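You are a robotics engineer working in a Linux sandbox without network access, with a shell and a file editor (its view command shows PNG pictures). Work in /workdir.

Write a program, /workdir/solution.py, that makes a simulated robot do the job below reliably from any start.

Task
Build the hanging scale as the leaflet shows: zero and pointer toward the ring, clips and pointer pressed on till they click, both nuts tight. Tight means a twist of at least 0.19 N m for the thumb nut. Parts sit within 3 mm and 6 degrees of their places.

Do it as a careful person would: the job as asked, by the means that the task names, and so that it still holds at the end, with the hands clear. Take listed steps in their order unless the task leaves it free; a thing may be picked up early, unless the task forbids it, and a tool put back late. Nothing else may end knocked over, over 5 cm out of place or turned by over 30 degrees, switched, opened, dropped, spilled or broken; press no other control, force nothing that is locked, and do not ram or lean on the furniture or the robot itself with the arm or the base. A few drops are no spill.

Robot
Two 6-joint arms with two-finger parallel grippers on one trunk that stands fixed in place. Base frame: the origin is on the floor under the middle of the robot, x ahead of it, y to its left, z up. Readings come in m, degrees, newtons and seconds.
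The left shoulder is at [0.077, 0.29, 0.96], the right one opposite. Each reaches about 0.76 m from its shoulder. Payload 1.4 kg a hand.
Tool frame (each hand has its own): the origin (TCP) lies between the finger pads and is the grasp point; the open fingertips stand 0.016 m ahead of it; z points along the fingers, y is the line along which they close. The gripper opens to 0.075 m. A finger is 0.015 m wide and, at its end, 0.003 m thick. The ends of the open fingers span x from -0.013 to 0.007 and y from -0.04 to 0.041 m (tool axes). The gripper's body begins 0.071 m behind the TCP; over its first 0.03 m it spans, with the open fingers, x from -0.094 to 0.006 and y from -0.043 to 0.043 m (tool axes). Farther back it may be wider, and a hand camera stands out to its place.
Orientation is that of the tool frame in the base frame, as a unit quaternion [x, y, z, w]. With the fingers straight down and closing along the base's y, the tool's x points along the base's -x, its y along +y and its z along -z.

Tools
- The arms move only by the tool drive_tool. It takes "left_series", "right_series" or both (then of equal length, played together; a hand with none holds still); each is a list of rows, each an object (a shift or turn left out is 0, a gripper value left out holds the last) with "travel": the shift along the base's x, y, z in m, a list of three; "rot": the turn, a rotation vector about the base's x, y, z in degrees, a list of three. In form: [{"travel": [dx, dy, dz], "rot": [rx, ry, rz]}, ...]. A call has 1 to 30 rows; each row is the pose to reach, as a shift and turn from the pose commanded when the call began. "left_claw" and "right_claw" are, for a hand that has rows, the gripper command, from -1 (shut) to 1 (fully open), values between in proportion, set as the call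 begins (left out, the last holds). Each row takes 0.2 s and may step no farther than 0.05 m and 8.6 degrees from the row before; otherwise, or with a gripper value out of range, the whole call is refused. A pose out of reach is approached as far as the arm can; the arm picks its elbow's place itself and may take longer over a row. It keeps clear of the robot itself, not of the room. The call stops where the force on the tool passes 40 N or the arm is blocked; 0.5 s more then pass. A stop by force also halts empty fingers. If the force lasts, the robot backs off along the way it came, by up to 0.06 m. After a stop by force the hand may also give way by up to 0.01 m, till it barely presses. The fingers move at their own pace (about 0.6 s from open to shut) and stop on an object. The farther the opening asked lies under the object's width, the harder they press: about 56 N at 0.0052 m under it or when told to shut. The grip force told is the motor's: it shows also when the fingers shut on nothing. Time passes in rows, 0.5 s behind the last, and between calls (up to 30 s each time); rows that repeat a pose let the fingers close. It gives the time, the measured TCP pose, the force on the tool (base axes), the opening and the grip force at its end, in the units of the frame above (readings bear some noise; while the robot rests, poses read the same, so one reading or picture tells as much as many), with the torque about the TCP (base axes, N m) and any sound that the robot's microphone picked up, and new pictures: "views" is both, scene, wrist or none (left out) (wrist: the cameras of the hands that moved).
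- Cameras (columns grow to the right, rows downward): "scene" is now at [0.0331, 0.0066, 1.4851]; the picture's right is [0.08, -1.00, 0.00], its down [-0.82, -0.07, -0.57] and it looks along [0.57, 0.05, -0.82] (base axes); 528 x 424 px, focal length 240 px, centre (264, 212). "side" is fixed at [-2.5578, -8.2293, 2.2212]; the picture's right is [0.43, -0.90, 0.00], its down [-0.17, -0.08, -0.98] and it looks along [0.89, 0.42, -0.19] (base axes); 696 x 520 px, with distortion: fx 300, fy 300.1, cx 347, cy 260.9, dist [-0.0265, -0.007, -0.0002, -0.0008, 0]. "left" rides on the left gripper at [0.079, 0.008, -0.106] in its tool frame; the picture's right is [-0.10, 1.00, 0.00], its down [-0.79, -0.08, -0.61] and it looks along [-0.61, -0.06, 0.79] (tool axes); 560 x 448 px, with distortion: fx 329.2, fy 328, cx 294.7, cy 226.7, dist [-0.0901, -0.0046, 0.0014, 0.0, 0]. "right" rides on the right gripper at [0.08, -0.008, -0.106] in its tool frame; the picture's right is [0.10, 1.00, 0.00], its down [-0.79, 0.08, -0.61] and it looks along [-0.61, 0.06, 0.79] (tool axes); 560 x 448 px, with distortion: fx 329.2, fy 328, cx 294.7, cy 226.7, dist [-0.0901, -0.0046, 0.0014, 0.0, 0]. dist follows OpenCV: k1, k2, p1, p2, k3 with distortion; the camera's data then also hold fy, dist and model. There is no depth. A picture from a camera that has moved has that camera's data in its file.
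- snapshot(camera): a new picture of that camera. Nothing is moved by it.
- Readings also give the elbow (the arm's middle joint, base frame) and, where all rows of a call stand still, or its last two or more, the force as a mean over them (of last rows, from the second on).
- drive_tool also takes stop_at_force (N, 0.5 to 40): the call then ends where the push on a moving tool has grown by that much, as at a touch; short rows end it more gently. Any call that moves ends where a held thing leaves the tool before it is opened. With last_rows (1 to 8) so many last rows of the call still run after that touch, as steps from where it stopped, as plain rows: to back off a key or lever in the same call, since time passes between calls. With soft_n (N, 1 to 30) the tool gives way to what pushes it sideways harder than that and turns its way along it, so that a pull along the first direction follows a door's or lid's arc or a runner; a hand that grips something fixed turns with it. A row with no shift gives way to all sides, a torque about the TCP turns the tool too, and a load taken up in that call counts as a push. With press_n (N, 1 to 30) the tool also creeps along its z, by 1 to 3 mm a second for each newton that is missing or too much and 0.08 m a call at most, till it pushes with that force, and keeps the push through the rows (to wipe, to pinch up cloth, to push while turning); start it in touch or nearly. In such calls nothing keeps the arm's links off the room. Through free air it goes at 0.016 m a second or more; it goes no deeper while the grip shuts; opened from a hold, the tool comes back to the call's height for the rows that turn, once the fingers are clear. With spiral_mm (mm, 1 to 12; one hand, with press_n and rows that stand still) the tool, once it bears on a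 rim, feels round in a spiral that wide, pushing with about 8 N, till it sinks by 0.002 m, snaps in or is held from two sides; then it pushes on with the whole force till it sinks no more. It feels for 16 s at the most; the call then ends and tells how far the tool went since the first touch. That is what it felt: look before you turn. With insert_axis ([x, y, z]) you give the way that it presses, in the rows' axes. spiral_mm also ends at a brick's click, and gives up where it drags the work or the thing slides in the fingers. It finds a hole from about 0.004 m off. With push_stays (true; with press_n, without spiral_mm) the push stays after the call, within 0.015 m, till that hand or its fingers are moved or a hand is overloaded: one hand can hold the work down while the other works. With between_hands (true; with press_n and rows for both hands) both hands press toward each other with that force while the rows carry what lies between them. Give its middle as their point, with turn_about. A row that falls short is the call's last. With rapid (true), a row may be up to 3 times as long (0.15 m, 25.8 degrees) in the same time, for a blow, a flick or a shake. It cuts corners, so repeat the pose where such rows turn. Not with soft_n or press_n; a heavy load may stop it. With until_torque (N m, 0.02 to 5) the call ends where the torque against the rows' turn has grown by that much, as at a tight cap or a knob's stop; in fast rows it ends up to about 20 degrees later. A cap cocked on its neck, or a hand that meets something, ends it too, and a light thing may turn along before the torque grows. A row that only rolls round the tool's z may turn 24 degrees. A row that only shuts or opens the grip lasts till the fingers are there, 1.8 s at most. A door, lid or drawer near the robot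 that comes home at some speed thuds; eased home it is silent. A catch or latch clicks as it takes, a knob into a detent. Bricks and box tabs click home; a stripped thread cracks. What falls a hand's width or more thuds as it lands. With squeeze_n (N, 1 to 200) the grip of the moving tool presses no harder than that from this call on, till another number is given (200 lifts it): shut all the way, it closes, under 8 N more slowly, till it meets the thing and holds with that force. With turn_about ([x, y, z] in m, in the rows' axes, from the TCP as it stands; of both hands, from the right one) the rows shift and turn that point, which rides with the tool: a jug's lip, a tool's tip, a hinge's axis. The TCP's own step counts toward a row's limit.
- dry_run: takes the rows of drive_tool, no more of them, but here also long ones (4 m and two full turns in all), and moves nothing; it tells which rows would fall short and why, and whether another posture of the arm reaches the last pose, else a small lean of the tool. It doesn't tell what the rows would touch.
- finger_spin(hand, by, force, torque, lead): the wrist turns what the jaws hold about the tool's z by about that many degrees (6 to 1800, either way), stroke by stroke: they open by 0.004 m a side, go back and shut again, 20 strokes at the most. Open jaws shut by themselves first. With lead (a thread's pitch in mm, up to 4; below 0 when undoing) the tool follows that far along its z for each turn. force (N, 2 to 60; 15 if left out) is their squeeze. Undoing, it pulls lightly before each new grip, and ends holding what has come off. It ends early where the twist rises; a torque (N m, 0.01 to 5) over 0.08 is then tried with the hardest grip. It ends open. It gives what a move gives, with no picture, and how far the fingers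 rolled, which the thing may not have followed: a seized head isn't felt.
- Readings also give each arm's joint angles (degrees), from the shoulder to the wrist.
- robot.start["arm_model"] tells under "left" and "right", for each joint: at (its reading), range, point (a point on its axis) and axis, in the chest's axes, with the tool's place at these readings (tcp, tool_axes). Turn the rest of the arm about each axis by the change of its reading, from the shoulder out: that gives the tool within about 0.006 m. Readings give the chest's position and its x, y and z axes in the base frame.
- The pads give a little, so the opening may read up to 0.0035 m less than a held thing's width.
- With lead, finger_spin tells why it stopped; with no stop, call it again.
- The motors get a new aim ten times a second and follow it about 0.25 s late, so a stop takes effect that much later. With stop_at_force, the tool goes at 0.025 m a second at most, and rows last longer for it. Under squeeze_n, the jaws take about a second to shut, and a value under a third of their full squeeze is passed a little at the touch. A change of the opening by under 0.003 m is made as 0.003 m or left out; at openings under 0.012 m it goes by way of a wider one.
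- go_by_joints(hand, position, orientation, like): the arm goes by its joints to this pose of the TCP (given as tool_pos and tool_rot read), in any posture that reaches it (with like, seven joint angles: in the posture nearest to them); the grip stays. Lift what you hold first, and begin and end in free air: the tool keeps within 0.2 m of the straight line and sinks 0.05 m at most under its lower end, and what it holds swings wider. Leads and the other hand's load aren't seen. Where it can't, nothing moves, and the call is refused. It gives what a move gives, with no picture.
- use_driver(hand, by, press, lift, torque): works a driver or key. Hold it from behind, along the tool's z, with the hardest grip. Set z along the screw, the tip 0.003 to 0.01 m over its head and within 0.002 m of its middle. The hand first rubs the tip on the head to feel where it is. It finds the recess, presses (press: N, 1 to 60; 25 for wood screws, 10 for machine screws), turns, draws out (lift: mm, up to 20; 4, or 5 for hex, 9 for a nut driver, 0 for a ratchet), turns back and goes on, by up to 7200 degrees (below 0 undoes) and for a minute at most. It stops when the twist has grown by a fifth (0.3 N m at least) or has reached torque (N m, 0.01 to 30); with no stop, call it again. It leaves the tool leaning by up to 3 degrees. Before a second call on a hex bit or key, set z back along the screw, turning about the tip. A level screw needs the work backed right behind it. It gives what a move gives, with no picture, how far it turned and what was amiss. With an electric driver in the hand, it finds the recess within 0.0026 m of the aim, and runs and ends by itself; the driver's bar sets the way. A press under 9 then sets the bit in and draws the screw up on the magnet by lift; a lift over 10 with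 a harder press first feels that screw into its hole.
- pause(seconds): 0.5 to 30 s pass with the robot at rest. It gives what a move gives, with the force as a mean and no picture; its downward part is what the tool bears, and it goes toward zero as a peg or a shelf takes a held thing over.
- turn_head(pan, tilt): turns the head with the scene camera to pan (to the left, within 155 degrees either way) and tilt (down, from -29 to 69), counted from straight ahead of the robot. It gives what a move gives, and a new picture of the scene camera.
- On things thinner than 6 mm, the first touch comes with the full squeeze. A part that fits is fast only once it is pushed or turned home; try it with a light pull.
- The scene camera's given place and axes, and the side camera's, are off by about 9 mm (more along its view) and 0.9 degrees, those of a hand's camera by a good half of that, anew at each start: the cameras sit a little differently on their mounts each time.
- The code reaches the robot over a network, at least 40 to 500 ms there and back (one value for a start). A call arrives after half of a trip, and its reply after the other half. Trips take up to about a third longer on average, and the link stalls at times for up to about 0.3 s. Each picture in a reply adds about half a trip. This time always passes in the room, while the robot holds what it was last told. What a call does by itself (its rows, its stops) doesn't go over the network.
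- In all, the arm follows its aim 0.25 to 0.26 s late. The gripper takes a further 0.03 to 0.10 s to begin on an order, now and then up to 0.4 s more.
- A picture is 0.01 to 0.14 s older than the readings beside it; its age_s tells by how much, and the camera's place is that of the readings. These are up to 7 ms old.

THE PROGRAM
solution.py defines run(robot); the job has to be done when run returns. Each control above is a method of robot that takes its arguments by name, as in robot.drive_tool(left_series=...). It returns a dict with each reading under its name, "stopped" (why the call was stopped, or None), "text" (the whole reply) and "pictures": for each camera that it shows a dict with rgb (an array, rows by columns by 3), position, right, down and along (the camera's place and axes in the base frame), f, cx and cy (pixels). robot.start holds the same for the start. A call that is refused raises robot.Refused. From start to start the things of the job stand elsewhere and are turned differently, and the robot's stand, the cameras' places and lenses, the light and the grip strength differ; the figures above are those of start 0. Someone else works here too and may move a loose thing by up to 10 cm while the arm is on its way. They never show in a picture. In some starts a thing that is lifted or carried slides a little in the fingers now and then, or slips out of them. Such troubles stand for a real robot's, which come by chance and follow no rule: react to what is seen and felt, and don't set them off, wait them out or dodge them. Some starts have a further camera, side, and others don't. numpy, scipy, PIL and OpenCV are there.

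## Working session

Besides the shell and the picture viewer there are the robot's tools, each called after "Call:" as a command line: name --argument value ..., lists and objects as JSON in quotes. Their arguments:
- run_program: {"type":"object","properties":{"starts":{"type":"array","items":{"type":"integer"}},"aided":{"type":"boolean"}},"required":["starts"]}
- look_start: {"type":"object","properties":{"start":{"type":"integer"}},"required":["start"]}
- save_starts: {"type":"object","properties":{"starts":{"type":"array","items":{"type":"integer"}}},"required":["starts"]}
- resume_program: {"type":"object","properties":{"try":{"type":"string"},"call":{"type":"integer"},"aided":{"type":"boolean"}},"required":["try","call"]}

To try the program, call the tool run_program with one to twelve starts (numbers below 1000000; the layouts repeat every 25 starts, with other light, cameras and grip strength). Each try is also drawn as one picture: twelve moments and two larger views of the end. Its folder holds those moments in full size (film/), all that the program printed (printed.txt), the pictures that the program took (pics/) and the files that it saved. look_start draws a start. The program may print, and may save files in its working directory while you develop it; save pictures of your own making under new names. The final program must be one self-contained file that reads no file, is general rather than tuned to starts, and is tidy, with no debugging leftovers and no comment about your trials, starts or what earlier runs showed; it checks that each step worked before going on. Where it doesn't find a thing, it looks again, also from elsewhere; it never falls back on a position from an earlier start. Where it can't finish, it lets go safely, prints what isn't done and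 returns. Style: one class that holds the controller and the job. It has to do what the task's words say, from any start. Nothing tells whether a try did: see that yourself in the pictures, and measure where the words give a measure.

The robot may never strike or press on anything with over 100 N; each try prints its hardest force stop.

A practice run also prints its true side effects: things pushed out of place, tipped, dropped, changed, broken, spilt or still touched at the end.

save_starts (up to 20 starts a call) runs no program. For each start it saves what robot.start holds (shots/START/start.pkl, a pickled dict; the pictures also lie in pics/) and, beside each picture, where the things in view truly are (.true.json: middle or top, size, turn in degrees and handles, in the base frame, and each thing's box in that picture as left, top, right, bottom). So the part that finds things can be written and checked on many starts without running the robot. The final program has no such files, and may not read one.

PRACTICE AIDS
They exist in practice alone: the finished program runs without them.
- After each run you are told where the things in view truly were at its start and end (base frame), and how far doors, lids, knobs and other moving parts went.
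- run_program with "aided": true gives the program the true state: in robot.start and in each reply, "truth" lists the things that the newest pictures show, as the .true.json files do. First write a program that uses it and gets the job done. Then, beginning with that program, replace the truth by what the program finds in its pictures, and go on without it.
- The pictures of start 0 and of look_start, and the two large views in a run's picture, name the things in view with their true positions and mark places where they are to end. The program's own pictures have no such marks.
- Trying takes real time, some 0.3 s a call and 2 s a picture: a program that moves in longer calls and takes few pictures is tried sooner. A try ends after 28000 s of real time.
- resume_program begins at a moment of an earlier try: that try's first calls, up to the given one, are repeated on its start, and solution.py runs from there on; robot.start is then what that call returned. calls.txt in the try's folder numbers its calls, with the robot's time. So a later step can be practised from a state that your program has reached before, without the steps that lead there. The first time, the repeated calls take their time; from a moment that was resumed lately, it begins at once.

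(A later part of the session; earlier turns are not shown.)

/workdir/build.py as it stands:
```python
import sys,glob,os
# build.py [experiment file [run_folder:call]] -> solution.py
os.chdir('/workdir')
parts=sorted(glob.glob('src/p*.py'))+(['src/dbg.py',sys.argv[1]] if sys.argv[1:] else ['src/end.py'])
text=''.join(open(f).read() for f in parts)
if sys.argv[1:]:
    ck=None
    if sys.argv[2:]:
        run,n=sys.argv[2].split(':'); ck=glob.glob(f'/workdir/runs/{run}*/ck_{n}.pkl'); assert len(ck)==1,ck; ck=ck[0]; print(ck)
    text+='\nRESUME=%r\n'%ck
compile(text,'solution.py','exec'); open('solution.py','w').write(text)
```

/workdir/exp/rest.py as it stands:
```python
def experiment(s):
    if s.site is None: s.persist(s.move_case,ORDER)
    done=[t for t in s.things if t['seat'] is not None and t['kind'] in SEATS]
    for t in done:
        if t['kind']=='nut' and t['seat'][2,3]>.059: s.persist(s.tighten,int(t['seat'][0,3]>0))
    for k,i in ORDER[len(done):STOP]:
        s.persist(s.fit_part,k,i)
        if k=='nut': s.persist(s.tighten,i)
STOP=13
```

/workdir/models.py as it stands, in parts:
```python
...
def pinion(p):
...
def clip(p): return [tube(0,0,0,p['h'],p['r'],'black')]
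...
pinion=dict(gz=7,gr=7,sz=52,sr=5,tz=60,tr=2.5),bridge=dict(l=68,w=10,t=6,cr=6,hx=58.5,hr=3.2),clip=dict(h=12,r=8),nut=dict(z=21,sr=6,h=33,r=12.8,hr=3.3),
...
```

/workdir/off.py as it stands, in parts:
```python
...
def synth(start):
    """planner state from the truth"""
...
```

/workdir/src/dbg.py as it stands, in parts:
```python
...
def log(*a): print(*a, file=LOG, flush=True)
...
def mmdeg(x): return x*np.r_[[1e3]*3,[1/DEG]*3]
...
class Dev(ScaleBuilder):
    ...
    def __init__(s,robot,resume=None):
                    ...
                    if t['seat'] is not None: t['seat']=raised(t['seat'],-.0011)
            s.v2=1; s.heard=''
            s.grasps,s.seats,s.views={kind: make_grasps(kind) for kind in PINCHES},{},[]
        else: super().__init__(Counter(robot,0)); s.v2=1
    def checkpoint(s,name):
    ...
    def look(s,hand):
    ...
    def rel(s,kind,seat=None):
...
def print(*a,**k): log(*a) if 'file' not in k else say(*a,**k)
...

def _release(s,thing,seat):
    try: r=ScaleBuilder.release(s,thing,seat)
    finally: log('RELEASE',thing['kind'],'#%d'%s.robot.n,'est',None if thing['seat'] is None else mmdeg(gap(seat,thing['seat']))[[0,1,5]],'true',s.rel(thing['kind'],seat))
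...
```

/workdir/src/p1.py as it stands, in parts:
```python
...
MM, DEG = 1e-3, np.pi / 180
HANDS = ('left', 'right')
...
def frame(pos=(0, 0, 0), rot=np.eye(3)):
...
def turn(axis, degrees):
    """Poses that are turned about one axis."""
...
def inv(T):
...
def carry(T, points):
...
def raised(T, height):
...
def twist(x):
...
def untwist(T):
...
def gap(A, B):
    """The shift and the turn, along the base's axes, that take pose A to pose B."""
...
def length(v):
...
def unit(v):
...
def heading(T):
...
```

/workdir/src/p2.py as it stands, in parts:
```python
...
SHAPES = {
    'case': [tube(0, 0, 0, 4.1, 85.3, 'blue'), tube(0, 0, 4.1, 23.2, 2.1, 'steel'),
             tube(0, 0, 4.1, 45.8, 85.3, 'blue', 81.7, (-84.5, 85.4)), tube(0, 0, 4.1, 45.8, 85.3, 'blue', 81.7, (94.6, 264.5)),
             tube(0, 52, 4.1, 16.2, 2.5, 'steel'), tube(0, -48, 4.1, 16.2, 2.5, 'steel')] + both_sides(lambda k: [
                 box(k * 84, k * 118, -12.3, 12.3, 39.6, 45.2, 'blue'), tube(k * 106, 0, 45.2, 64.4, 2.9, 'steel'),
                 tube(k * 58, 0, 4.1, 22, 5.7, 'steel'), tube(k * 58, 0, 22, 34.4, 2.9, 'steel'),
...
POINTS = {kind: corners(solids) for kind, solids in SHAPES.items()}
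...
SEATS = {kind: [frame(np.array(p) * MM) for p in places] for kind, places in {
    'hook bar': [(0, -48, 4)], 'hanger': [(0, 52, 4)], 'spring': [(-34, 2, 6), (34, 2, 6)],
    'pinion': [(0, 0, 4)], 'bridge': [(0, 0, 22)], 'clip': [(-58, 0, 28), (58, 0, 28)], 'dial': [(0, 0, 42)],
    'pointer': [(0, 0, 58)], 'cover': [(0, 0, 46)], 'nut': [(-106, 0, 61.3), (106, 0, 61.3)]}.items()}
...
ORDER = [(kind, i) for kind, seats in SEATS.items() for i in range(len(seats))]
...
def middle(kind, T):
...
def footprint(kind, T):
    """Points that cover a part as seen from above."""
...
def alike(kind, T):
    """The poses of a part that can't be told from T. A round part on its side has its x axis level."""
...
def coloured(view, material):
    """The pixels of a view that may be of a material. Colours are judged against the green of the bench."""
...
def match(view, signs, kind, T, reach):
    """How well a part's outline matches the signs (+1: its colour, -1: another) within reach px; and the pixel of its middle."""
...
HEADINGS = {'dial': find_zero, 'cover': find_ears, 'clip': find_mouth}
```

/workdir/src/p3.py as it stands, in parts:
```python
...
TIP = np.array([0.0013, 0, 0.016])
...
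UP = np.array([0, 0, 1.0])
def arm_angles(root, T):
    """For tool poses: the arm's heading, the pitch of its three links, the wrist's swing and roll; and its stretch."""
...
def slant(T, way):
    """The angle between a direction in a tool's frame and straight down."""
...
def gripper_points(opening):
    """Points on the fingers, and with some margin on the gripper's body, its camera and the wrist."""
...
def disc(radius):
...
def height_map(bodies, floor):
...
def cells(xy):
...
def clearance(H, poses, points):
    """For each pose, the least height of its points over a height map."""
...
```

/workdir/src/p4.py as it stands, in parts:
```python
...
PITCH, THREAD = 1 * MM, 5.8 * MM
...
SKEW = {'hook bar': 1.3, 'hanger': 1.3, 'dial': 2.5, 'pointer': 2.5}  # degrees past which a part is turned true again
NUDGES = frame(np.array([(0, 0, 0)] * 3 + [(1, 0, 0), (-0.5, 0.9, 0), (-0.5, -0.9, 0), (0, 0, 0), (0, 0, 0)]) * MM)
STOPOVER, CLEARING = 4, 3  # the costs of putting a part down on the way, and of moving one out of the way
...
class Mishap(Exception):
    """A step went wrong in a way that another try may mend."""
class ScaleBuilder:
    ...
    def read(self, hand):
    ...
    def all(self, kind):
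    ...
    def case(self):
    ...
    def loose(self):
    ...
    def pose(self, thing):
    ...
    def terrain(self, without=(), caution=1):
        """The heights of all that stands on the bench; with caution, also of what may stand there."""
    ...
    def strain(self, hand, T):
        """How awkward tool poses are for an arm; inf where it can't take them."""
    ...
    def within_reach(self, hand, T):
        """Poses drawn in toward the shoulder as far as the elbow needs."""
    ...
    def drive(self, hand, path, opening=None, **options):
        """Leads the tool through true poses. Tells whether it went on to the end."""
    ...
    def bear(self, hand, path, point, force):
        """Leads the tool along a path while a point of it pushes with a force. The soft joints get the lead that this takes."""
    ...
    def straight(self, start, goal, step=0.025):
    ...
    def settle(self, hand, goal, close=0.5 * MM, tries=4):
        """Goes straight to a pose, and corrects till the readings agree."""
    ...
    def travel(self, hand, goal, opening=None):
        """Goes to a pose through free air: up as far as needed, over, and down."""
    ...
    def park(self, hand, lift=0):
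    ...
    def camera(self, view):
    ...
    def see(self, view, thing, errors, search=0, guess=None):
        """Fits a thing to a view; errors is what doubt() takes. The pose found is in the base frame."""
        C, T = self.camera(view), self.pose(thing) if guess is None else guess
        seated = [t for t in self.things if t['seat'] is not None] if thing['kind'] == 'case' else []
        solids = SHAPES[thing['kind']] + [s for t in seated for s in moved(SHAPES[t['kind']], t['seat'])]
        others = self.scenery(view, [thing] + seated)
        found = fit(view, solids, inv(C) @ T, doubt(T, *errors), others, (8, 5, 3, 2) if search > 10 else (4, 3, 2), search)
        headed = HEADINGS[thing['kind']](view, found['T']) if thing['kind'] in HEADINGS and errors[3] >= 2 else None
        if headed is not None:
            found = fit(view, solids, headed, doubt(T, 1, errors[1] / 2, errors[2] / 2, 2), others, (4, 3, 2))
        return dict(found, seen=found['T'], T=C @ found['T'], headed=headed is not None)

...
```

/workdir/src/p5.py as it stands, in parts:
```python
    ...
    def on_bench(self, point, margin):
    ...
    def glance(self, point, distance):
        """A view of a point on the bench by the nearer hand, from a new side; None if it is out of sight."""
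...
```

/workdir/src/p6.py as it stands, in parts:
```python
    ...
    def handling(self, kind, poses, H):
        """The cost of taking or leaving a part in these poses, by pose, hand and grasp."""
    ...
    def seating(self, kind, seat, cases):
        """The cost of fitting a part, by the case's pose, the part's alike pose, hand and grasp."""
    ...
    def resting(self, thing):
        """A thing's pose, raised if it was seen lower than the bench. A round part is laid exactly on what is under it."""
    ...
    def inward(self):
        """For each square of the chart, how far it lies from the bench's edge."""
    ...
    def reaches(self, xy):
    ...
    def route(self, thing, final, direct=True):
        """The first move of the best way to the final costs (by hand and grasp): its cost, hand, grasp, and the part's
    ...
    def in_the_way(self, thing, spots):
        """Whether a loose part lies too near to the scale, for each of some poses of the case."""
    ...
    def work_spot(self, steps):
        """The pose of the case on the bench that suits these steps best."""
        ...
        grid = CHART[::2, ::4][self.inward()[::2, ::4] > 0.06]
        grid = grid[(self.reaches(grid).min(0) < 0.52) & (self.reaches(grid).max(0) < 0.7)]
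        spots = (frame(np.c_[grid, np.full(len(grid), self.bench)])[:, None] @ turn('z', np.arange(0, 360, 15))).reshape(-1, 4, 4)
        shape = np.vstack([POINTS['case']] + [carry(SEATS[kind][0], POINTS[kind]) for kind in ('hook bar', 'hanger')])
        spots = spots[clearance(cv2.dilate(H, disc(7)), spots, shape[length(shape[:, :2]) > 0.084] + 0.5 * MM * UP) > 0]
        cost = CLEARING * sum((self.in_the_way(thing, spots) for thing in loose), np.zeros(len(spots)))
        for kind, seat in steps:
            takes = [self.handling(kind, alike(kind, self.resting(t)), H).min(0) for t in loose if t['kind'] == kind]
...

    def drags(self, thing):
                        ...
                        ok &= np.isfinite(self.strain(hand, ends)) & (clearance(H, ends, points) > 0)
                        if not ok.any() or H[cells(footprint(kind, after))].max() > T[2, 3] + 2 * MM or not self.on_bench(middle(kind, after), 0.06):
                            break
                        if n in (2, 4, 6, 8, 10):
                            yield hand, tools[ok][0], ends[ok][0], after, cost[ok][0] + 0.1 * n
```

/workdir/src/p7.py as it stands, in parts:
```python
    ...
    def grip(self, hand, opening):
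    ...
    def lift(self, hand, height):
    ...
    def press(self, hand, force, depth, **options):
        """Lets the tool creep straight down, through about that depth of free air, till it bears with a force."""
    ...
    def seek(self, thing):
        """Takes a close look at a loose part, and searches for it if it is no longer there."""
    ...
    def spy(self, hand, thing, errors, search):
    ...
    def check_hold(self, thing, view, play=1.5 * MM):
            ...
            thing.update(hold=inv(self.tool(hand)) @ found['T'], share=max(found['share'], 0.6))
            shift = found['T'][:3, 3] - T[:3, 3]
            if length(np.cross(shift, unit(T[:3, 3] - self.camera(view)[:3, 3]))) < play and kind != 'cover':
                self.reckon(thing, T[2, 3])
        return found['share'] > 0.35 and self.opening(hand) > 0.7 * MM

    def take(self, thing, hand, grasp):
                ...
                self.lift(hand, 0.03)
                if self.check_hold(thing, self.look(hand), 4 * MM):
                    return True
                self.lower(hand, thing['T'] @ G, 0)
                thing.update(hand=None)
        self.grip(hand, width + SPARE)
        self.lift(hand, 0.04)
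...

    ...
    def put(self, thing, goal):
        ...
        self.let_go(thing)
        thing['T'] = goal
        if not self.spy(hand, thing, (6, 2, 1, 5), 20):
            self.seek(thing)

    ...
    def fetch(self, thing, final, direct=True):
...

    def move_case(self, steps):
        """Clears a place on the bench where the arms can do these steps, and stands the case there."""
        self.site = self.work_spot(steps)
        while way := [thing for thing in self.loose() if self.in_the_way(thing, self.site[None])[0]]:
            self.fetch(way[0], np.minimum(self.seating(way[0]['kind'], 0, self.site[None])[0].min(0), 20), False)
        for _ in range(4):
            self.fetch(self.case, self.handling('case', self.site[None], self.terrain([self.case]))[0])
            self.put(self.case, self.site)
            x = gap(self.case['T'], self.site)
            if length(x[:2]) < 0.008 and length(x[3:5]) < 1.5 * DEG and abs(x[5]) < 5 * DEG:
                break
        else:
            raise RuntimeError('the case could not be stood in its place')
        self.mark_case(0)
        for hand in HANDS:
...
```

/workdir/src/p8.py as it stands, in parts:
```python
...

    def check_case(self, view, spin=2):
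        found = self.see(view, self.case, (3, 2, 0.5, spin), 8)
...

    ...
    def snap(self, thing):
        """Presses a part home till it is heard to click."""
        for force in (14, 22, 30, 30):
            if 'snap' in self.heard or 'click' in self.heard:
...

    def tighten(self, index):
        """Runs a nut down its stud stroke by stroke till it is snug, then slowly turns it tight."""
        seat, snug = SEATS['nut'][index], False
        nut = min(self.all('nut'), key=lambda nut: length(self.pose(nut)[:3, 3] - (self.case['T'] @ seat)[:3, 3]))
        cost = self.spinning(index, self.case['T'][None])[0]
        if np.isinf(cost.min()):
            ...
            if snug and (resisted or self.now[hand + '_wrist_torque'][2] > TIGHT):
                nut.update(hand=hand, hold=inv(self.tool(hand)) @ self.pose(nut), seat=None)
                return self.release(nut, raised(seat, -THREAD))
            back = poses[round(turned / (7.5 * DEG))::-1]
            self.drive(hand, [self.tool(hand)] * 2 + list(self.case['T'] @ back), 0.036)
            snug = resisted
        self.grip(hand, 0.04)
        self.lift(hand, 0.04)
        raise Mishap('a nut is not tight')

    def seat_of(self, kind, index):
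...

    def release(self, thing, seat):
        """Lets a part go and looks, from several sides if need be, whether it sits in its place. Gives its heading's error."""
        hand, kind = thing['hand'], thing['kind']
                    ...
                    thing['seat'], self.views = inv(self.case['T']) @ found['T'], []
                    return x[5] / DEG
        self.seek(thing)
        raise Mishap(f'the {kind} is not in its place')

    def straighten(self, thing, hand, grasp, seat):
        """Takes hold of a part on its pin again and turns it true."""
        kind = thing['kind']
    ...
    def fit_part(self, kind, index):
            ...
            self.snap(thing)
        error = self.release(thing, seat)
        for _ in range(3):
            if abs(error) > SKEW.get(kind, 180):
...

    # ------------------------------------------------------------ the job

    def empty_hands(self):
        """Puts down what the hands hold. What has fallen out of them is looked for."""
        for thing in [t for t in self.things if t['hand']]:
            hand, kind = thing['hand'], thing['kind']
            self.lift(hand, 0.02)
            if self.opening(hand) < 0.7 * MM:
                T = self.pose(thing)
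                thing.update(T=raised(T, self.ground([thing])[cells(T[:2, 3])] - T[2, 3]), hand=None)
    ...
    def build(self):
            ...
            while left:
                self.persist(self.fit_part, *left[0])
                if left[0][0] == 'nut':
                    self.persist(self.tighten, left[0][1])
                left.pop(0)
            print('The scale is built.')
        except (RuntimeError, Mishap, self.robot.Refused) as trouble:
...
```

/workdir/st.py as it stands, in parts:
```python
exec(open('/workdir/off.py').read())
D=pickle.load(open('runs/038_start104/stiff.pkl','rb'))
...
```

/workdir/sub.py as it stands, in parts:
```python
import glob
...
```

```bash
cd /workdir && cat > ed9.py <<'E'
from sub import sub
sub('''    def check_hold(self, thing, view, play=1.5 * MM):
        """Corrects how a thing sits in the fingers by a view. Tells whether it is still there."""
''','''    def swivelled(self, thing, turns):
        """The poses of a held thing after these turns between the pads."""
        pivot = frame(TIP - 3 * MM * UP)
        return self.tool(thing['hand']) @ pivot @ turns @ inv(pivot) @ thing['hold']

    def check_lean(self, pinion, view):
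        """Corrects a held pinion's lean by the length of its patch of colour, which tells it better than its edges do."""
        signs = np.float32(coloured(view, 'brass') | coloured(view, 'wood') & (view['light'] < -15)) * 2 - 1
        poses = self.swivelled(pinion, turn('y', [0, *np.arange(-22.5, 23, 1.5)]))
        scores = np.array([match(view, signs, 'pinion', inv(self.camera(view)) @ T, 14)[0] for T in poses])
        if scores.max() > max(scores[13:20].max() + 0.025, 0.72):
            pinion.update(hold=inv(self.tool(pinion['hand'])) @ poses[scores.argmax()], share=1.0)

    def check_hold(self, thing, view, play=1.5 * MM):
        """Corrects how a thing sits in the fingers by a view. Tells whether it is still there."""
        if thing['kind'] == 'pinion':
            self.check_lean(thing, view)
''')
sub("""        poses = self.swivelled(pinion, turn('y', [0, *np.arange(-22.5, 23, 1.5)]))
""","""        angles = np.arange(-22.5, 23, 1.5)
        poses = self.swivelled(pinion, turn('y', angles))
""")
sub("scores[13:20].max() + 0.025","scores[np.abs(angles) < 4].max() + 0.02")
sub("""        if found['share'] < {'clip': 0, 'nut': 0.5}.get(kind, 0.8 * thing['share']):
            pivot = self.tool(hand) @ frame(TIP - 3 * MM * UP)
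""","""        if found['share'] < {'clip': 0, 'pinion': 0.35, 'nut': 0.5}.get(kind, 0.8 * thing['share']):
""")
sub("for guess in pivot @ turns @ inv(pivot) @ T]","for guess in self.swivelled(thing, turns)]")
# take: guard against a changed pose
sub("""        if np.isinf(self.handling(kind, self.resting(thing)[None], self.terrain([thing]))[0, HANDS.index(hand), grasp]):
            return False
        self.settle(hand, raised(thing['T'] @ G, 0.016), MM, 2)
        self.spy(hand, thing, (2, 1.5, 1, 2), 8)
        self.settle(hand, raised(thing['T'] @ G, 0.014), MM, 2)
""","""        for height in (0.016, 0.014):
            cost = self.handling(kind, self.resting(thing)[None], self.terrain([thing]))[0, HANDS.index(hand), grasp]
            if length(gap(self.tool(hand), thing['T'] @ G)[3:]) > 20 * DEG or np.isinf(cost) and height > 0.015:
                return False
            self.settle(hand, raised(thing['T'] @ G, height), MM, 2)
            if height > 0.015:
                self.spy(hand, thing, (2, 1.5, 1, 2), 8)
""")
sub("raised(self.tool(hand), 0.032), 0.006)))","raised(self.tool(hand), rise), 0.006)))")
sub("""        hand, tool = thing['hand'], self.tool(thing['hand'])
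        thing.update(T=self.pose(thing), hand=None)""","""        hand, tool, rise = thing['hand'], self.tool(thing['hand']), 0.06 if thing['kind'] == 'case' else 0.032
        thing.update(T=self.pose(thing), hand=None)""")
sub("""            tool = self.within_reach(hand, frame(held[:3, 3]) @ twist(x) @ frame(-held[:3, 3]) @ tool)
""","""            if length(x[3:]) < 25 * DEG:
                tool = self.within_reach(hand, frame(held[:3, 3]) @ twist(x) @ frame(-held[:3, 3]) @ tool)
""")
sub("""        return gap(self.case['T'] @ seat, self.pose(thing))

    def aim""","""        x = gap(self.case['T'] @ seat, self.pose(thing))
        if length(x[3:]) > 25 * DEG:
            raise Mishap(f"the {thing['kind']} is held the wrong way")
        return x

    def aim""")
# drags
sub("""            self.settle(hand, self.within_reach(hand, raised(shift @ first, 0.008)), MM, 2)
            self.drive(hand, [self.tool(hand)] * 8, press_n=5, insert_axis=[0, 0, -1])
            start = self.tool(hand)
            self.drive(hand, self.straight(start, frame(last[:3, 3] - first[:3, 3]) @ start, 0.008), press_n=5, insert_axis=[0, 0, -1])
            self.lift(hand, 0.03)
            thing['T'] = after
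        self.seek(thing)
""","""            first, last = self.within_reach(hand, shift @ np.array([first, last]))
            for height in (0.008, MM):
                self.settle(hand, raised(first, height), MM, 2)
            self.bear(hand, [first, *self.straight(first, last, 0.004)], TIP, 4 * unit(last[:3, 3] - first[:3, 3]) - 7 * UP)
            self.lift(hand, 0.03)
            thing['T'] = after
            thing['drawn'].append(first[:3, 3])
        self.seek(thing)
""")
sub("hold=None, seat=None, misses=0))","hold=None, seat=None, misses=0, drawn=[]))")
sub("""        H, own = cv2.dilate(self.terrain([thing]), disc(3)), height_map([(SHAPES[kind], T)], self.bench)
        points, tips = gripper_points(0), gripper_points(0)[gripper_points(0)[:, 2] > 0.011]
""","""        H, own = cv2.dilate(self.terrain([thing]), disc(3)), height_map([(SHAPES[kind], T)], self.bench)
        wide, points = cv2.dilate(H, disc(5)), gripper_points(0)
        wide += np.where(wide > self.bench + MM, 8 * MM, 2 * MM)
        tips, body = points[points[:, 2] > 0.011], points[points[:, 2] < -0.053]

        def free(tools):
            return (clearance(H, tools, points) > 0) & (clearance(wide, tools, body) > 0)

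""")
sub("""                cost = self.strain(hand, tools) + (slant(tools, UP) / 45) ** 2
                tools, cost = tools[np.isfinite(cost)], cost[np.isfinite(cost)]
                free = (clearance(H, tools, points) > 0) & (clearance(own, tools, points) > -1.5 * MM)
                order = np.argsort(cost[free])[:12]
                tools, cost = tools[free][order], cost[free][order]
""","""                cost = self.strain(hand, tools) + (slant(tools, UP) / 45) ** 2 + 5 * sum(length(p - handle) < 0.025 for p in thing['drawn'])
                tools, cost = tools[np.isfinite(cost)], cost[np.isfinite(cost)]
                fit = free(tools) & (clearance(own, tools, points) > -1.5 * MM)
                order = np.argsort(cost[fit])[:12]
                tools, cost = tools[fit][order], cost[fit][order]
""".replace('fit','good'))
sub("& (clearance(H, ends, points) > 0)\n","& free(ends)\n")
# snapping, gauging, hovering
sub("""            self.press(thing['hand'], force, 0.01)
        self.press(thing['hand'], 3, 0.005)
""","""            self.bear(thing['hand'], [self.tool(thing['hand'])] * 4, thing['hold'][:3, 3], -force * UP)
""")
sub("""        self.travel(thing['hand'], raised(self.case['T'] @ rim, 0.012) @ inv(thing['hold']))
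        self.aim(thing, rim, 0.007, 1.5 * MM)
        self.press(thing['hand'], 3, 0.012)""","""        self.travel(thing['hand'], raised(self.case['T'] @ rim, 0.02) @ inv(thing['hold']))
        self.aim(thing, rim, 0.014, 1.5 * MM)
        self.press(thing['hand'], 3, 0.02)""")
sub("max(gates[0] + 0.01, 0.054 - seat[2, 3], 0.05 * (kind == 'bridge')), gates[0]","max(gates[0] + 0.012, 0.072 - seat[2, 3]), gates[0]")
sub("fixed[i, g] + 1.5 * self.strain(hand, raised(tools, 0.025))","fixed[i, g] + 3.5 * self.strain(hand, raised(tools, 0.025))")
sub("(tilt / 25) ** 2 + self","(tilt / (15 if kind in CLICKING else 25)) ** 2 + self")
sub("if kind in ('clip', 'pointer'):","if kind in CLICKING:")
sub("TWO_WAYS = ","CLICKING = ('clip', 'pointer')\nTWO_WAYS = ")
E
python ed9.py; python hold.py pinion
```

```text
pinion 0250 371 0.64 0 0 0 | 3 0 0 | 2 0 0 | 3 3 0 | 0 0 1 | 1 0 1 | 1 3 4
pinion 0372 295 0.61 1 0 0 | 0 1 0 | 0 1 6 | 1 3 6 | 1 0 8 | 0 0 4 | 1 3 3
pinion 0374 249 0.70 1 0 0 | 1 2 0 | 3 1 0 | 2 3 0 | 1 1 2 | 1 0 2 | 1 3 3
pinion 0376 471 0.69 0 0 0 | 0 1 0 | 1 0 0 | 1 3 4 | 1 0 3 | 1 0 2 | 5 4 5
```

```bash
cd /workdir && cat > ed10.py <<'E'
from sub import sub
sub("for force in (14, 22, 30, 30):","for force in (10, 18, 26, 26):")
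sub("""        headed = HEADINGS[thing['kind']](view, found['T']) if thing['kind'] in HEADINGS and errors[3] >= 2 else None
        if headed is not None:
""","""        headed = HEADINGS[kind](view, found['T']) if kind == 'clip' or kind in HEADINGS and errors[3] >= 2 else None
        if headed is not None and headed is not found['T']:
""")
sub("""        C, T = self.camera(view), self.pose(thing) if guess is None else guess
        seated = [t for t in self.things if t['seat'] is not None] if thing['kind'] == 'case' else []
        solids = SHAPES[thing['kind']] + [""","""        kind, C, T = thing['kind'], self.camera(view), self.pose(thing) if guess is None else guess
        seated = [t for t in self.things if t['seat'] is not None] if kind == 'case' else []
        solids = SHAPES[kind] + [""")
sub("""            shift = found['T'][:3, 3] - T[:3, 3]
            if length(np.cross(shift, unit(T[:3, 3] - self.camera(view)[:3, 3]))) < play and kind != 'cover':
""","""            x = gap(T, found['T'])
            if length(np.cross(x[:3], unit(T[:3, 3] - self.camera(view)[:3, 3]))) < play and length(x[3:]) < ASKEW and kind != 'cover':
""")
sub("if length(x[3:]) < 25 * DEG:","if length(x[3:]) < ASKEW:")
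sub("if length(x[3:]) > 25 * DEG:","if length(x[3:]) > ASKEW:")
sub("thing['T'] @ G)[3:]) > 20 * DEG or","thing['T'] @ G)[3:]) > ASKEW or")
sub("NUDGES = ","ASKEW = 25 * DEG  # a part that is turned farther than this from what was planned is planned for anew\nNUDGES = ")
sub("""                if self.check_hold(thing, self.look(hand), 4 * MM):
                    return True
""","""                if self.check_hold(thing, self.look(hand), 4 * MM):
                    if length(untwist(thing['hold'] @ G)[3:]) > ASKEW:
                        raise Mishap(f'the {kind} is held the wrong way')
                    return True
""")
sub("""        thing['T'] = goal
        if not self.spy(hand, thing, (6""","""        if length(gap(thing['T'], goal)[3:]) < 90 * DEG:
            thing['T'] = goal
        if not self.spy(hand, thing, (6""")
sub("""        self.site = self.work_spot(steps)
        while way := [thing for thing in self.loose() if self.in_the_way(thing, self.site[None])[0]]:
            self.fetch(way[0], np.minimum(self.seating(way[0]['kind'], 0, self.site[None])[0].min(0), 20), False)
        for _ in range(4):
            self.fetch(self.case, self.handling('case', self.site[None], self.terrain([self.case]))[0])
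            self.put(self.case, self.site)
            x = gap(self.case['T'], self.site)
            if length(x[:2]) < 0.008 and length(x[3:5]) < 1.5 * DEG and abs(x[5]) < 5 * DEG:
                break
        else:
            raise RuntimeError('the case could not be stood in its place')
""","""        if self.all('dial')[0]['seat'] is not None:
            raise RuntimeError('the scale has got out of reach')
        self.site, looked = self.work_spot(steps), False
        while (way := [thing for thing in self.loose() if self.in_the_way(thing, self.site[None])[0]]) or not looked:
            looked = not way
            if way:
                self.fetch(way[0], np.minimum(self.seating(way[0]['kind'], 0, self.site[None])[0].min(0), 20), False)
            for thing in self.loose() if looked and self.level() else ():
                if length(middle(thing['kind'], thing['T']) - self.site[:3, 3]) < 0.25:
                    self.seek(thing)
        for _ in range(4):
            self.fetch(self.case, self.handling('case', self.site[None], self.terrain([self.case]))[0])
            self.put(self.case, self.site)
            x = gap(self.case['T'], self.site)
            if not self.level():
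                raise Mishap('something lies under the case')
            if length(x[:2]) < 0.008 and abs(x[5]) < 5 * DEG:
                break
        else:
            raise Mishap('the case could not be stood in its place')
""")
sub('''    def move_case(self, steps):''','''    def level(self):
        return self.case['T'][2, 2] > np.cos(2.5 * DEG)

    def move_case(self, steps):''')
sub("""        grid = grid[(self.reaches(grid).min(0) < 0.52) & (self.reaches(grid).max(0) < 0.7)]
""","""        grid = grid[(self.reaches(grid).min(0) < 0.52) & (self.reaches(grid).max(0) < 0.7)]
        grid = grid[self.level() | (length(grid - self.case['T'][:2, 3]) > 0.19)]
""")
sub("""        cost = CLEARING * sum((self.in_the_way(thing, spots) for thing in loose), np.zeros(len(spots)))
""","""        cost = (0.085 - self.inward()[tuple(np.array(cells(spots[:, :2, 3])) // 4)]).clip(0) / 0.012
        cost += CLEARING * sum(self.in_the_way(thing, spots) for thing in loose)
""")
# drags may start from an overlap
sub("""                        if not ok.any() or H[cells(footprint(kind, after))].max() > T[2, 3] + 2 * MM or not self.on_bench(middle(kind, after), 0.06):
                            break
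                        if n in (2, 4, 6, 8, 10):
""","""                        if not ok.any() or crowded(after) > crowded(T) * (n < 3) or not self.on_bench(middle(kind, after), 0.05):
                            break
                        if n % 2 == 0 and not crowded(after):
""")
sub("""            return (clearance(H, tools, points) > 0) & (clearance(wide, tools, body) > 0)

""","""            return (clearance(H, tools, points) > 0) & (clearance(wide, tools, body) > 0)

        def crowded(pose):
            return (H[cells(footprint(kind, pose))] > carry(T, POINTS[kind])[:, 2].min() + 3 * MM).mean()

""")
# steps
sub("""    def release(self, thing, seat):
        \"\"\"Lets a part go and looks, from several sides if need be, whether it sits in its place. Gives its heading's error.\"\"\"""",
"""    def release(self, thing, seat, fast=False):
        \"\"\"Lets a part go and looks, from several sides if need be, whether it sits in its place. Gives its heading's error.

        A part that was felt or heard to be fast counts as in place in any case.\"\"\"""")
sub("""                    return x[5] / DEG
        self.seek(thing)
""","""                    return x[5] / DEG
        if fast:
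            thing['seat'], self.views = seat, []
            return 0
        self.seek(thing)
""")
sub("""        error = self.release(thing, seat)
        for _ in range(3):""","""        error = self.release(thing, seat, kind in CLICKING)
        for _ in range(3):""")
sub("""                error = self.release(thing, seat)
""","""                error = self.release(thing, seat, kind in CLICKING)
""")
sub("""                nut.update(hand=hand, hold=inv(self.tool(hand)) @ self.pose(nut), seat=None)
                return self.release(nut, raised(seat, -THREAD))
""","""                tight = True
                break
""")
sub("""        self.grip(hand, 0.04)
        self.lift(hand, 0.04)
        raise Mishap('a nut is not tight')
""","""        seat = raised(seat, -THREAD) if tight else nut['seat']
        nut.update(hand=hand, hold=inv(self.tool(hand)) @ self.pose(nut), seat=None)
        self.release(nut, seat, tight)
        if not tight:
            raise Mishap('a nut is not tight')
""")
sub("""        seat, snug = SEATS['nut'][index], False
        nut = min(self.all('nut'), key=lambda nut: length(self.pose(nut)[:3, 3] - (self.case['T'] @ seat)[:3, 3]))
""","""        nut, seat, snug, tight = self.fitted('nut', index), SEATS['nut'][index], False, False
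""")
sub("""    def check_case(self, view, spin=2):""",'''    def fitted(self, kind, index):
        """The part that sits in a seat; None if there is none."""
        return next((t for t in self.all(kind) if t['seat'] is not None and length(gap(t['seat'], SEATS[kind][index])[:2]) < 0.02), None)

    def check_case(self, view, spin=2):''')
sub("""                self.persist(self.fit_part, *left[0])
                if left[0][0] == 'nut':
                    self.persist(self.tighten, left[0][1])
                left.pop(0)
""","""                self.persist(self.do_step, *left[0])
                left.pop(0)
""")
sub("""    # ------------------------------------------------------------ the job

""","""    # ------------------------------------------------------------ the job

    def do_step(self, kind, index):
        if not self.fitted(kind, index):
            self.fit_part(kind, index)
        if kind == 'nut':
            self.tighten(index)

""")
s=open('src/dbg.py').read()
s=s.replace("def _release(s,thing,seat):\n    try: r=ScaleBuilder.release(s,thing,seat)","def _release(s,thing,seat,*a):\n    try: r=ScaleBuilder.release(s,thing,seat,*a)")
s=s.replace("            s.v2=1; s.heard=''\n","            s.v2=1; s.heard=''\n            for t in s.things: t.setdefault('drawn',[])\n")
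s+='''
def _bear(s,hand,path,point,force):
    ScaleBuilder.bear(s,hand,path,point,force); log('  bear',s.robot.n,force,'moved',mmdeg(gap(path[-1],s.tool(hand))),'F',np.array(s.now[hand+'_ft_force']),s.heard[-20:])
Dev.bear=_bear
def final(s):
    v=s.glance(middle('case',s.case['T']),0.33); s.park('left'); s.park('right')
    if v: log('FINAL',' | '.join('%s %s'%(k,s.rel(k,SEATS[k][i])) for k,i in ORDER))
'''
open('src/dbg.py','w').write(s)
open('exp/full.py','w').write('def experiment(s): s.build(); final(s)\n')
open('exp/rest.py','w').write('''def experiment(s):
    if s.site is None: s.persist(s.move_case,ORDER)
    for k,i in ORDER[:STOP]:
        t=s.fitted(k,i)
        if not t or k=='nut' and t['seat'][2,3]>.059: s.persist(s.do_step,k,i)
    if STOP==13: final(s)
STOP=13
''')
E
python ed10.py && python build.py exp/full.py
cat > dry.py <<'E'
# dry.py layouts.. : the planner alone, with perfect execution. env JOG=1 moves parts at random
exec(open('/workdir/off.py').read())
class Dry(ScaleBuilder):
    def seek(s,t): pass
    def mark_case(s,h): pass
    def measure_arm(s,*a): pass
    def take(s,t,hand,g): t.update(grasp=g,h=hand); s.note.append('%s%d'%(hand[0],slant(t['T']@s.grasps[t['kind']]['tool'][g],UP))); return True
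    def put(s,t,goal): t['T']=goal; s.note.append('>')
    def make_way(s,h): pass
    def travel(s,*a): pass
    def settle(s,*a): pass
    def lift(s,*a): pass
    def spy(s,*a): return True
    def bear(s,hand,path,*a): s.note.append('D%d/%d'%(length(path[-1][:3,3]-path[0][:3,3])*1e3,slant(path[0],UP)))
    def fit_part(s,kind,index):
        final=s.seating(kind,index,s.case['T'][None])[0]
        t=min((t for t in s.loose() if t['kind']==kind),key=lambda t:s.route(t,final.min(0))[0]); s.fetch(t,final.min(0))
        c=final[:,HANDS.index(t['h']),t['grasp']]; t['seat']=alike(kind,SEATS[kind][index])[c.argmin()]
        T=s.pose(t)@s.grasps[kind]['tool'][t['grasp']]; s.note.append('=%d,%d'%(slant(T,UP),arm_angles(s.root[t['h']],raised(T,.015))[1]*1e3))
for L in map(int,sys.argv[1:]):
    s=synth(L); s.__class__=Dry; s.site=None; s.bare=s.top; s.note=[]; t0=time.time()
    try:
        s.move_case(ORDER); s.note.append('[%d %d %d]'%(*s.site[:2,3]*1e3,heading(s.site)))
        for k,i in ORDER: s.note.append(' '+k[:3]+':'); s.fit_part(k,i)
    except Exception as e: s.note.append(' FAIL '+repr(e))
    print(L,''.join(s.note),'%ds'%(time.time()-t0),flush=True)
E
(python dry.py 0 1 2 3 4 5 6 7 8 9 10 11 12 > v/d1.txt 2>&1 & python dry.py 13 14 15 16 17 18 19 20 21 22 23 24 > v/d2.txt 2>&1; wait); cat v/d1.txt v/d2.txt
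```

```text
0 l7>r37>l22>[390 12 -135] hoo:r22>r0=0,426 han:r7=7,460 spr:l7=7,439 spr:D29/47l45>r0=0,405 pin:l0=0,426 bri:l0=0,429 cli:l0=0,438 cli:l0=0,436 dia:r37>r7=7,456 poi:r0=0,452 cov:D89/30l7=7,434 nut:l0=0,450 nut:l7>l29>r0=0,358 19s
1 l15>r22>[390 12 -149] hoo:r15=14,428 han:r0=0,459 spr:r7=7,459 spr:r0=0,418 pin:l0=0,426 bri:l0=0,440 cli:l0=0,441 cli:l0=0,432 dia:r37>r7=7,455 poi:r37>r0=0,440 cov:D119/30l0=0,413 nut:l37>l15=14,459 nut:r45>r37>r0=0,358 18s
2 l22>l0>r30>[390 36 -149] hoo:D119/30r15=14,465 han:r0=0,439 spr:l7=7,433 spr:r0=0,436 pin:l0=0,409 bri:l0=0,427 cli:l0=0,438 cli:l0=0,436 dia:r37>r7=7,471 poi:r7=7,450 cov:l22>l7=7,389 nut:l52=37,455 nut:l52=37,445 13s
3 r15>r37>[462 -251 -75] hoo:D149/40D120/29r15=14,341 han:r0=0,443 spr:r0=0,432 spr:l22>r0=0,441 pin:l22>r0=0,392 bri:l22>r0=0,400 cli:l15>r0=0,391 cli:l45>r0=0,437 dia:r45>r15=14,380 poi:r7=7,448 cov:D119/29D29/15D29/15D29/15D29/14D29/15D30/15D30/15D29/14D29/15D30/30D29/30 FAIL RuntimeError('the cover could not be picked up') 48s
4 r15>r30>[414 -299 -135] hoo:D149/40r22>r0=0,341 han:r7=7,450 spr:r0=0,396 spr:r0=0,352 pin:l15>r0=0,348 bri:l22>r0=0,374 cli:r0=0,383 cli: FAIL RuntimeError('the clip is out of reach') 10s
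5 r7>r15>r37>[450 -251 -75] hoo:D90/40r22>r7=7,361 han:r0=0,431 spr:r7=7,388 spr:r7=7,397 pin:l22>r0=0,380 bri:l22>r0=0,389 cli:l0>r0=0,380 cli:l0>r0=0,425 dia:D119/29r37>r15=14,445 poi:r7=7,449 cov:D120/30D30/14D29/14D30/15D30/15D30/14D30/15D29/14D30/30D29/14D29/14D30/30 FAIL RuntimeError('the cover could not be picked up') 50s
6 r22>r37>[450 -227 119] hoo:D149/52r22=22,345 han:r7=7,258 spr:r7=7,403 spr:l22>r0=0,412 pin:l22>r0=0,428 bri:l22>r0=0,400 cli:l15>r0=0,441 cli:l15>r0=0,370 dia:r50>r7=7,441 poi:r7=7,400 cov:D89/29l22=22,481 nut:l22>r52=37,427 nut:D29/0l30>r0=0,421 20s
7 r7>r7>r37>[450 -275 -90] hoo:D59/30r22>r14=15,323 han:r15=15,426 spr:r7=7,393 spr:r7=7,389 pin:l22>r0=0,381 bri:l22>r0=0,383 cli:l15>r0=0,392 cli:l22>r0=0,417 dia:r45>r14=14,358 poi:r7=7,450 cov:D149/40D30/15D29/15D29/14D29/15D29/15D30/29D29/15D30/14D30/30D29/30D29/29 FAIL RuntimeError('the cover could not be picked up') 47s
8 r15>l22>[390 12 -149] hoo:r22>r7=7,416 han:r7=7,427 spr:r7=7,459 spr:r0=0,418 pin:l0=0,426 bri:l0=0,440 cli:l0=0,441 cli:l0=0,432 dia:r45>r7=7,455 poi:r0=0,449 cov:D149/40l0=0,413 nut:l29>l15=14,459 nut:l14>l29>r0=0,358 16s
9 r0>r30>[390 -11 -149] hoo:D120/30r15=14,429 han:r0=0,421 spr:r0=0,449 spr: FAIL RuntimeError('the spring is out of reach') 8s
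10 r0>r29>l22>[390 -11 -120] hoo:r22>r0=0,415 han:r14=15,437 spr:r7=7,436 spr:r0=0,409 pin:l0=0,444 bri:l0=0,452 cli:l0=0,427 cli:l0=0,456 dia:D149/40r30>r7=7,441 poi:r0=0,449 cov:D89/30l7=7,434 nut:l29>l0=0,444 nut:l0>l29>r0=0,345 23s
11 r7>l52>l15>r22>[390 12 -149] hoo:r15=14,446 han:r0=0,459 spr:r7=7,459 spr:r0=0,418 pin:l0=0,426 bri:l7=7,454 cli:l0=0,441 cli:l7=7,431 dia:r30>r7=7,455 poi:r0=0,449 cov:D89/29l0=0,413 nut:l15=14,459 nut:r37>r0=0,358 13s
12 r7>l7>l7>l22>[390 12 -149] hoo:D150/40r22>r7=7,416 han:r0=0,429 spr:r7=7,459 spr:l0=0,457 pin:l0=0,426 bri:l0=0,440 cli:l0=0,441 cli:l15=14,441 dia:r45>r7=7,457 poi:r0=0,440 cov:l22>l7=7,408 nut:l52=37,457 nut: FAIL RuntimeError('the nut is out of reach') 13s
13 r14>r15>l37>[462 -179 -90] hoo:D119/47r22>r15=15,351 han:r15=15,452 spr:r0=0,458 spr:r15=15,377 pin:l15>r7=7,412 bri:l7>r7=7,410 cli:l15>r0=0,423 cli:l30>r0=0,436 dia:r22=22,413 poi:r0=0,447 cov:D120/40l22=22,499 nut:l52=37,470 nut:l52>r15=15,382 20s
14 r22>r14>r22>r45>[498 -227 -59] hoo:D149/40r22>r22=22,360 han:r7=7,461 spr:r7=7,431 spr:r7=7,454 pin:l22>r7=7,425 bri:l22>r7=7,435 cli:l22>r7=7,418 cli:l22>r7=7,443 dia:D149/40r7=7,442 poi:r7=7,431 cov:D119/52D30/30D60/30D30/15D29/15D30/29D30/15D29/15D30/30D29/29D29/29D29/30 FAIL RuntimeError('the cover could not be picked up') 43s
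15 r0>r30>[450 -275 -59] hoo:D119/30r22=22,302 han:r7=7,420 spr:r0=0,405 spr:r0=0,432 pin:l22>r0=0,381 bri:l22>r0=0,399 cli:r7=7,348 cli:r7=7,445 dia:D150/40r22=22,477 poi:r0=0,421 cov:D149/30D30/14D30/14D30/15D29/15D29/14D29/14D29/30D30/14D30/30D30/15D30/30 FAIL RuntimeError('the cover could not be picked up') 48s
16 r22>r22>[390 12 -149] hoo:r22>r7=7,416 han:r0=0,429 spr:r7=7,459 spr:r0=0,418 pin:l0=0,426 bri:l0=0,440 cli:l0=0,441 cli:l0=0,432 dia:D149/40r7=7,461 poi:r0=0,440 cov:l22>l7=7,408 nut:l22>l52=37,457 nut:l45>l37>r0=0,358 12s
17 r15>l37>l22>[390 12 45] hoo:r22>r0=0,450 han:r0=0,463 spr:r0=0,408 spr:l7=7,435 pin:l0=0,443 bri:l0=0,423 cli:l0=0,447 cli:l0=0,438 dia:r22=22,401 poi:r0=0,449 cov:l15=15,441 nut:l0=0,438 nut:D119/30l37>l0=0,450 10s
18 r7>l7>[366 12 -120] hoo:r22>r0=0,413 han:r7=7,447 spr:l0=0,444 spr:r0=0,403 pin:l0=0,410 bri:l0=0,419 cli:l30>l0=0,394 cli: FAIL RuntimeError('the clip is out of reach') 15s
19 r15>r37>[450 -275 -90] hoo:D89/40r22>r7=7,420 han:r0=0,425 spr:r7=7,393 spr:l22>r7=7,452 pin:l22>r0=0,381 bri:l22>r0=0,383 cli:l29>r0=0,392 cli:l45>r0=0,417 dia:r37>r22=22,440 poi:r0=0,398 cov:D149/47D30/14D30/15D29/14D30/15D30/14D30/15D29/14D29/14D29/30D29/30D29/29 FAIL RuntimeError('the cover could not be picked up') 39s
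20 r22>r29>l0>r30>[390 -11 -149] hoo:r22>r7=7,402 han:r0=0,450 spr:r0=0,449 spr:r0=0,400 pin:l0=0,444 bri:l7=7,423 cli:l0=0,456 cli:l0=0,438 dia:r37>r7=7,441 poi:r0=0,443 cov:l22>l7=7,427 nut:l52=37,460 nut:l45>l14=14,422 8s
21 l7>r0>l22>[390 12 -149] hoo:r15=14,446 han:r0=0,429 spr:r7=7,459 spr:l0=0,457 pin:l0=0,426 bri:l0=0,449 cli:l0=0,441 cli:l0=0,432 dia:r22=22,438 poi:r0=0,449 cov:D89/30l22>l7=7,408 nut:l29>l15=14,459 nut:l22>r52=37,331 17s
22 r7>l7>l7>[402 -11 -120] hoo:D29/40D30/40D29/40D30/40 FAIL RuntimeError('the hook bar is out of reach') 9s
23 r14>l7>[390 12 -120] hoo:r22>r0=0,430 han:r14=15,451 spr:r7=7,455 spr:l7=7,443 pin:l0=0,426 bri:l7=7,415 cli:l0=0,423 cli:l0=0,440 dia:D149/40r15=15,443 poi:r0=0,452 cov:D119/47l22=22,429 nut:l45>l0=0,431 nut:l29>l29>r0=0,356 20s
24 r0>l22>[390 -35 -135] hoo:r22>r0=0,396 han:r0=0,454 spr:r0=0,438 spr:l7=7,470 pin:l7=7,445 bri:l0=0,458 cli:l0=0,458 cli:l7=7,457 dia:r37>r0=0,453 poi:r0=0,425 cov:l22>l0=0,465 nut:l7>l52=37,443 nut:l0>r52=37,290 10s
```

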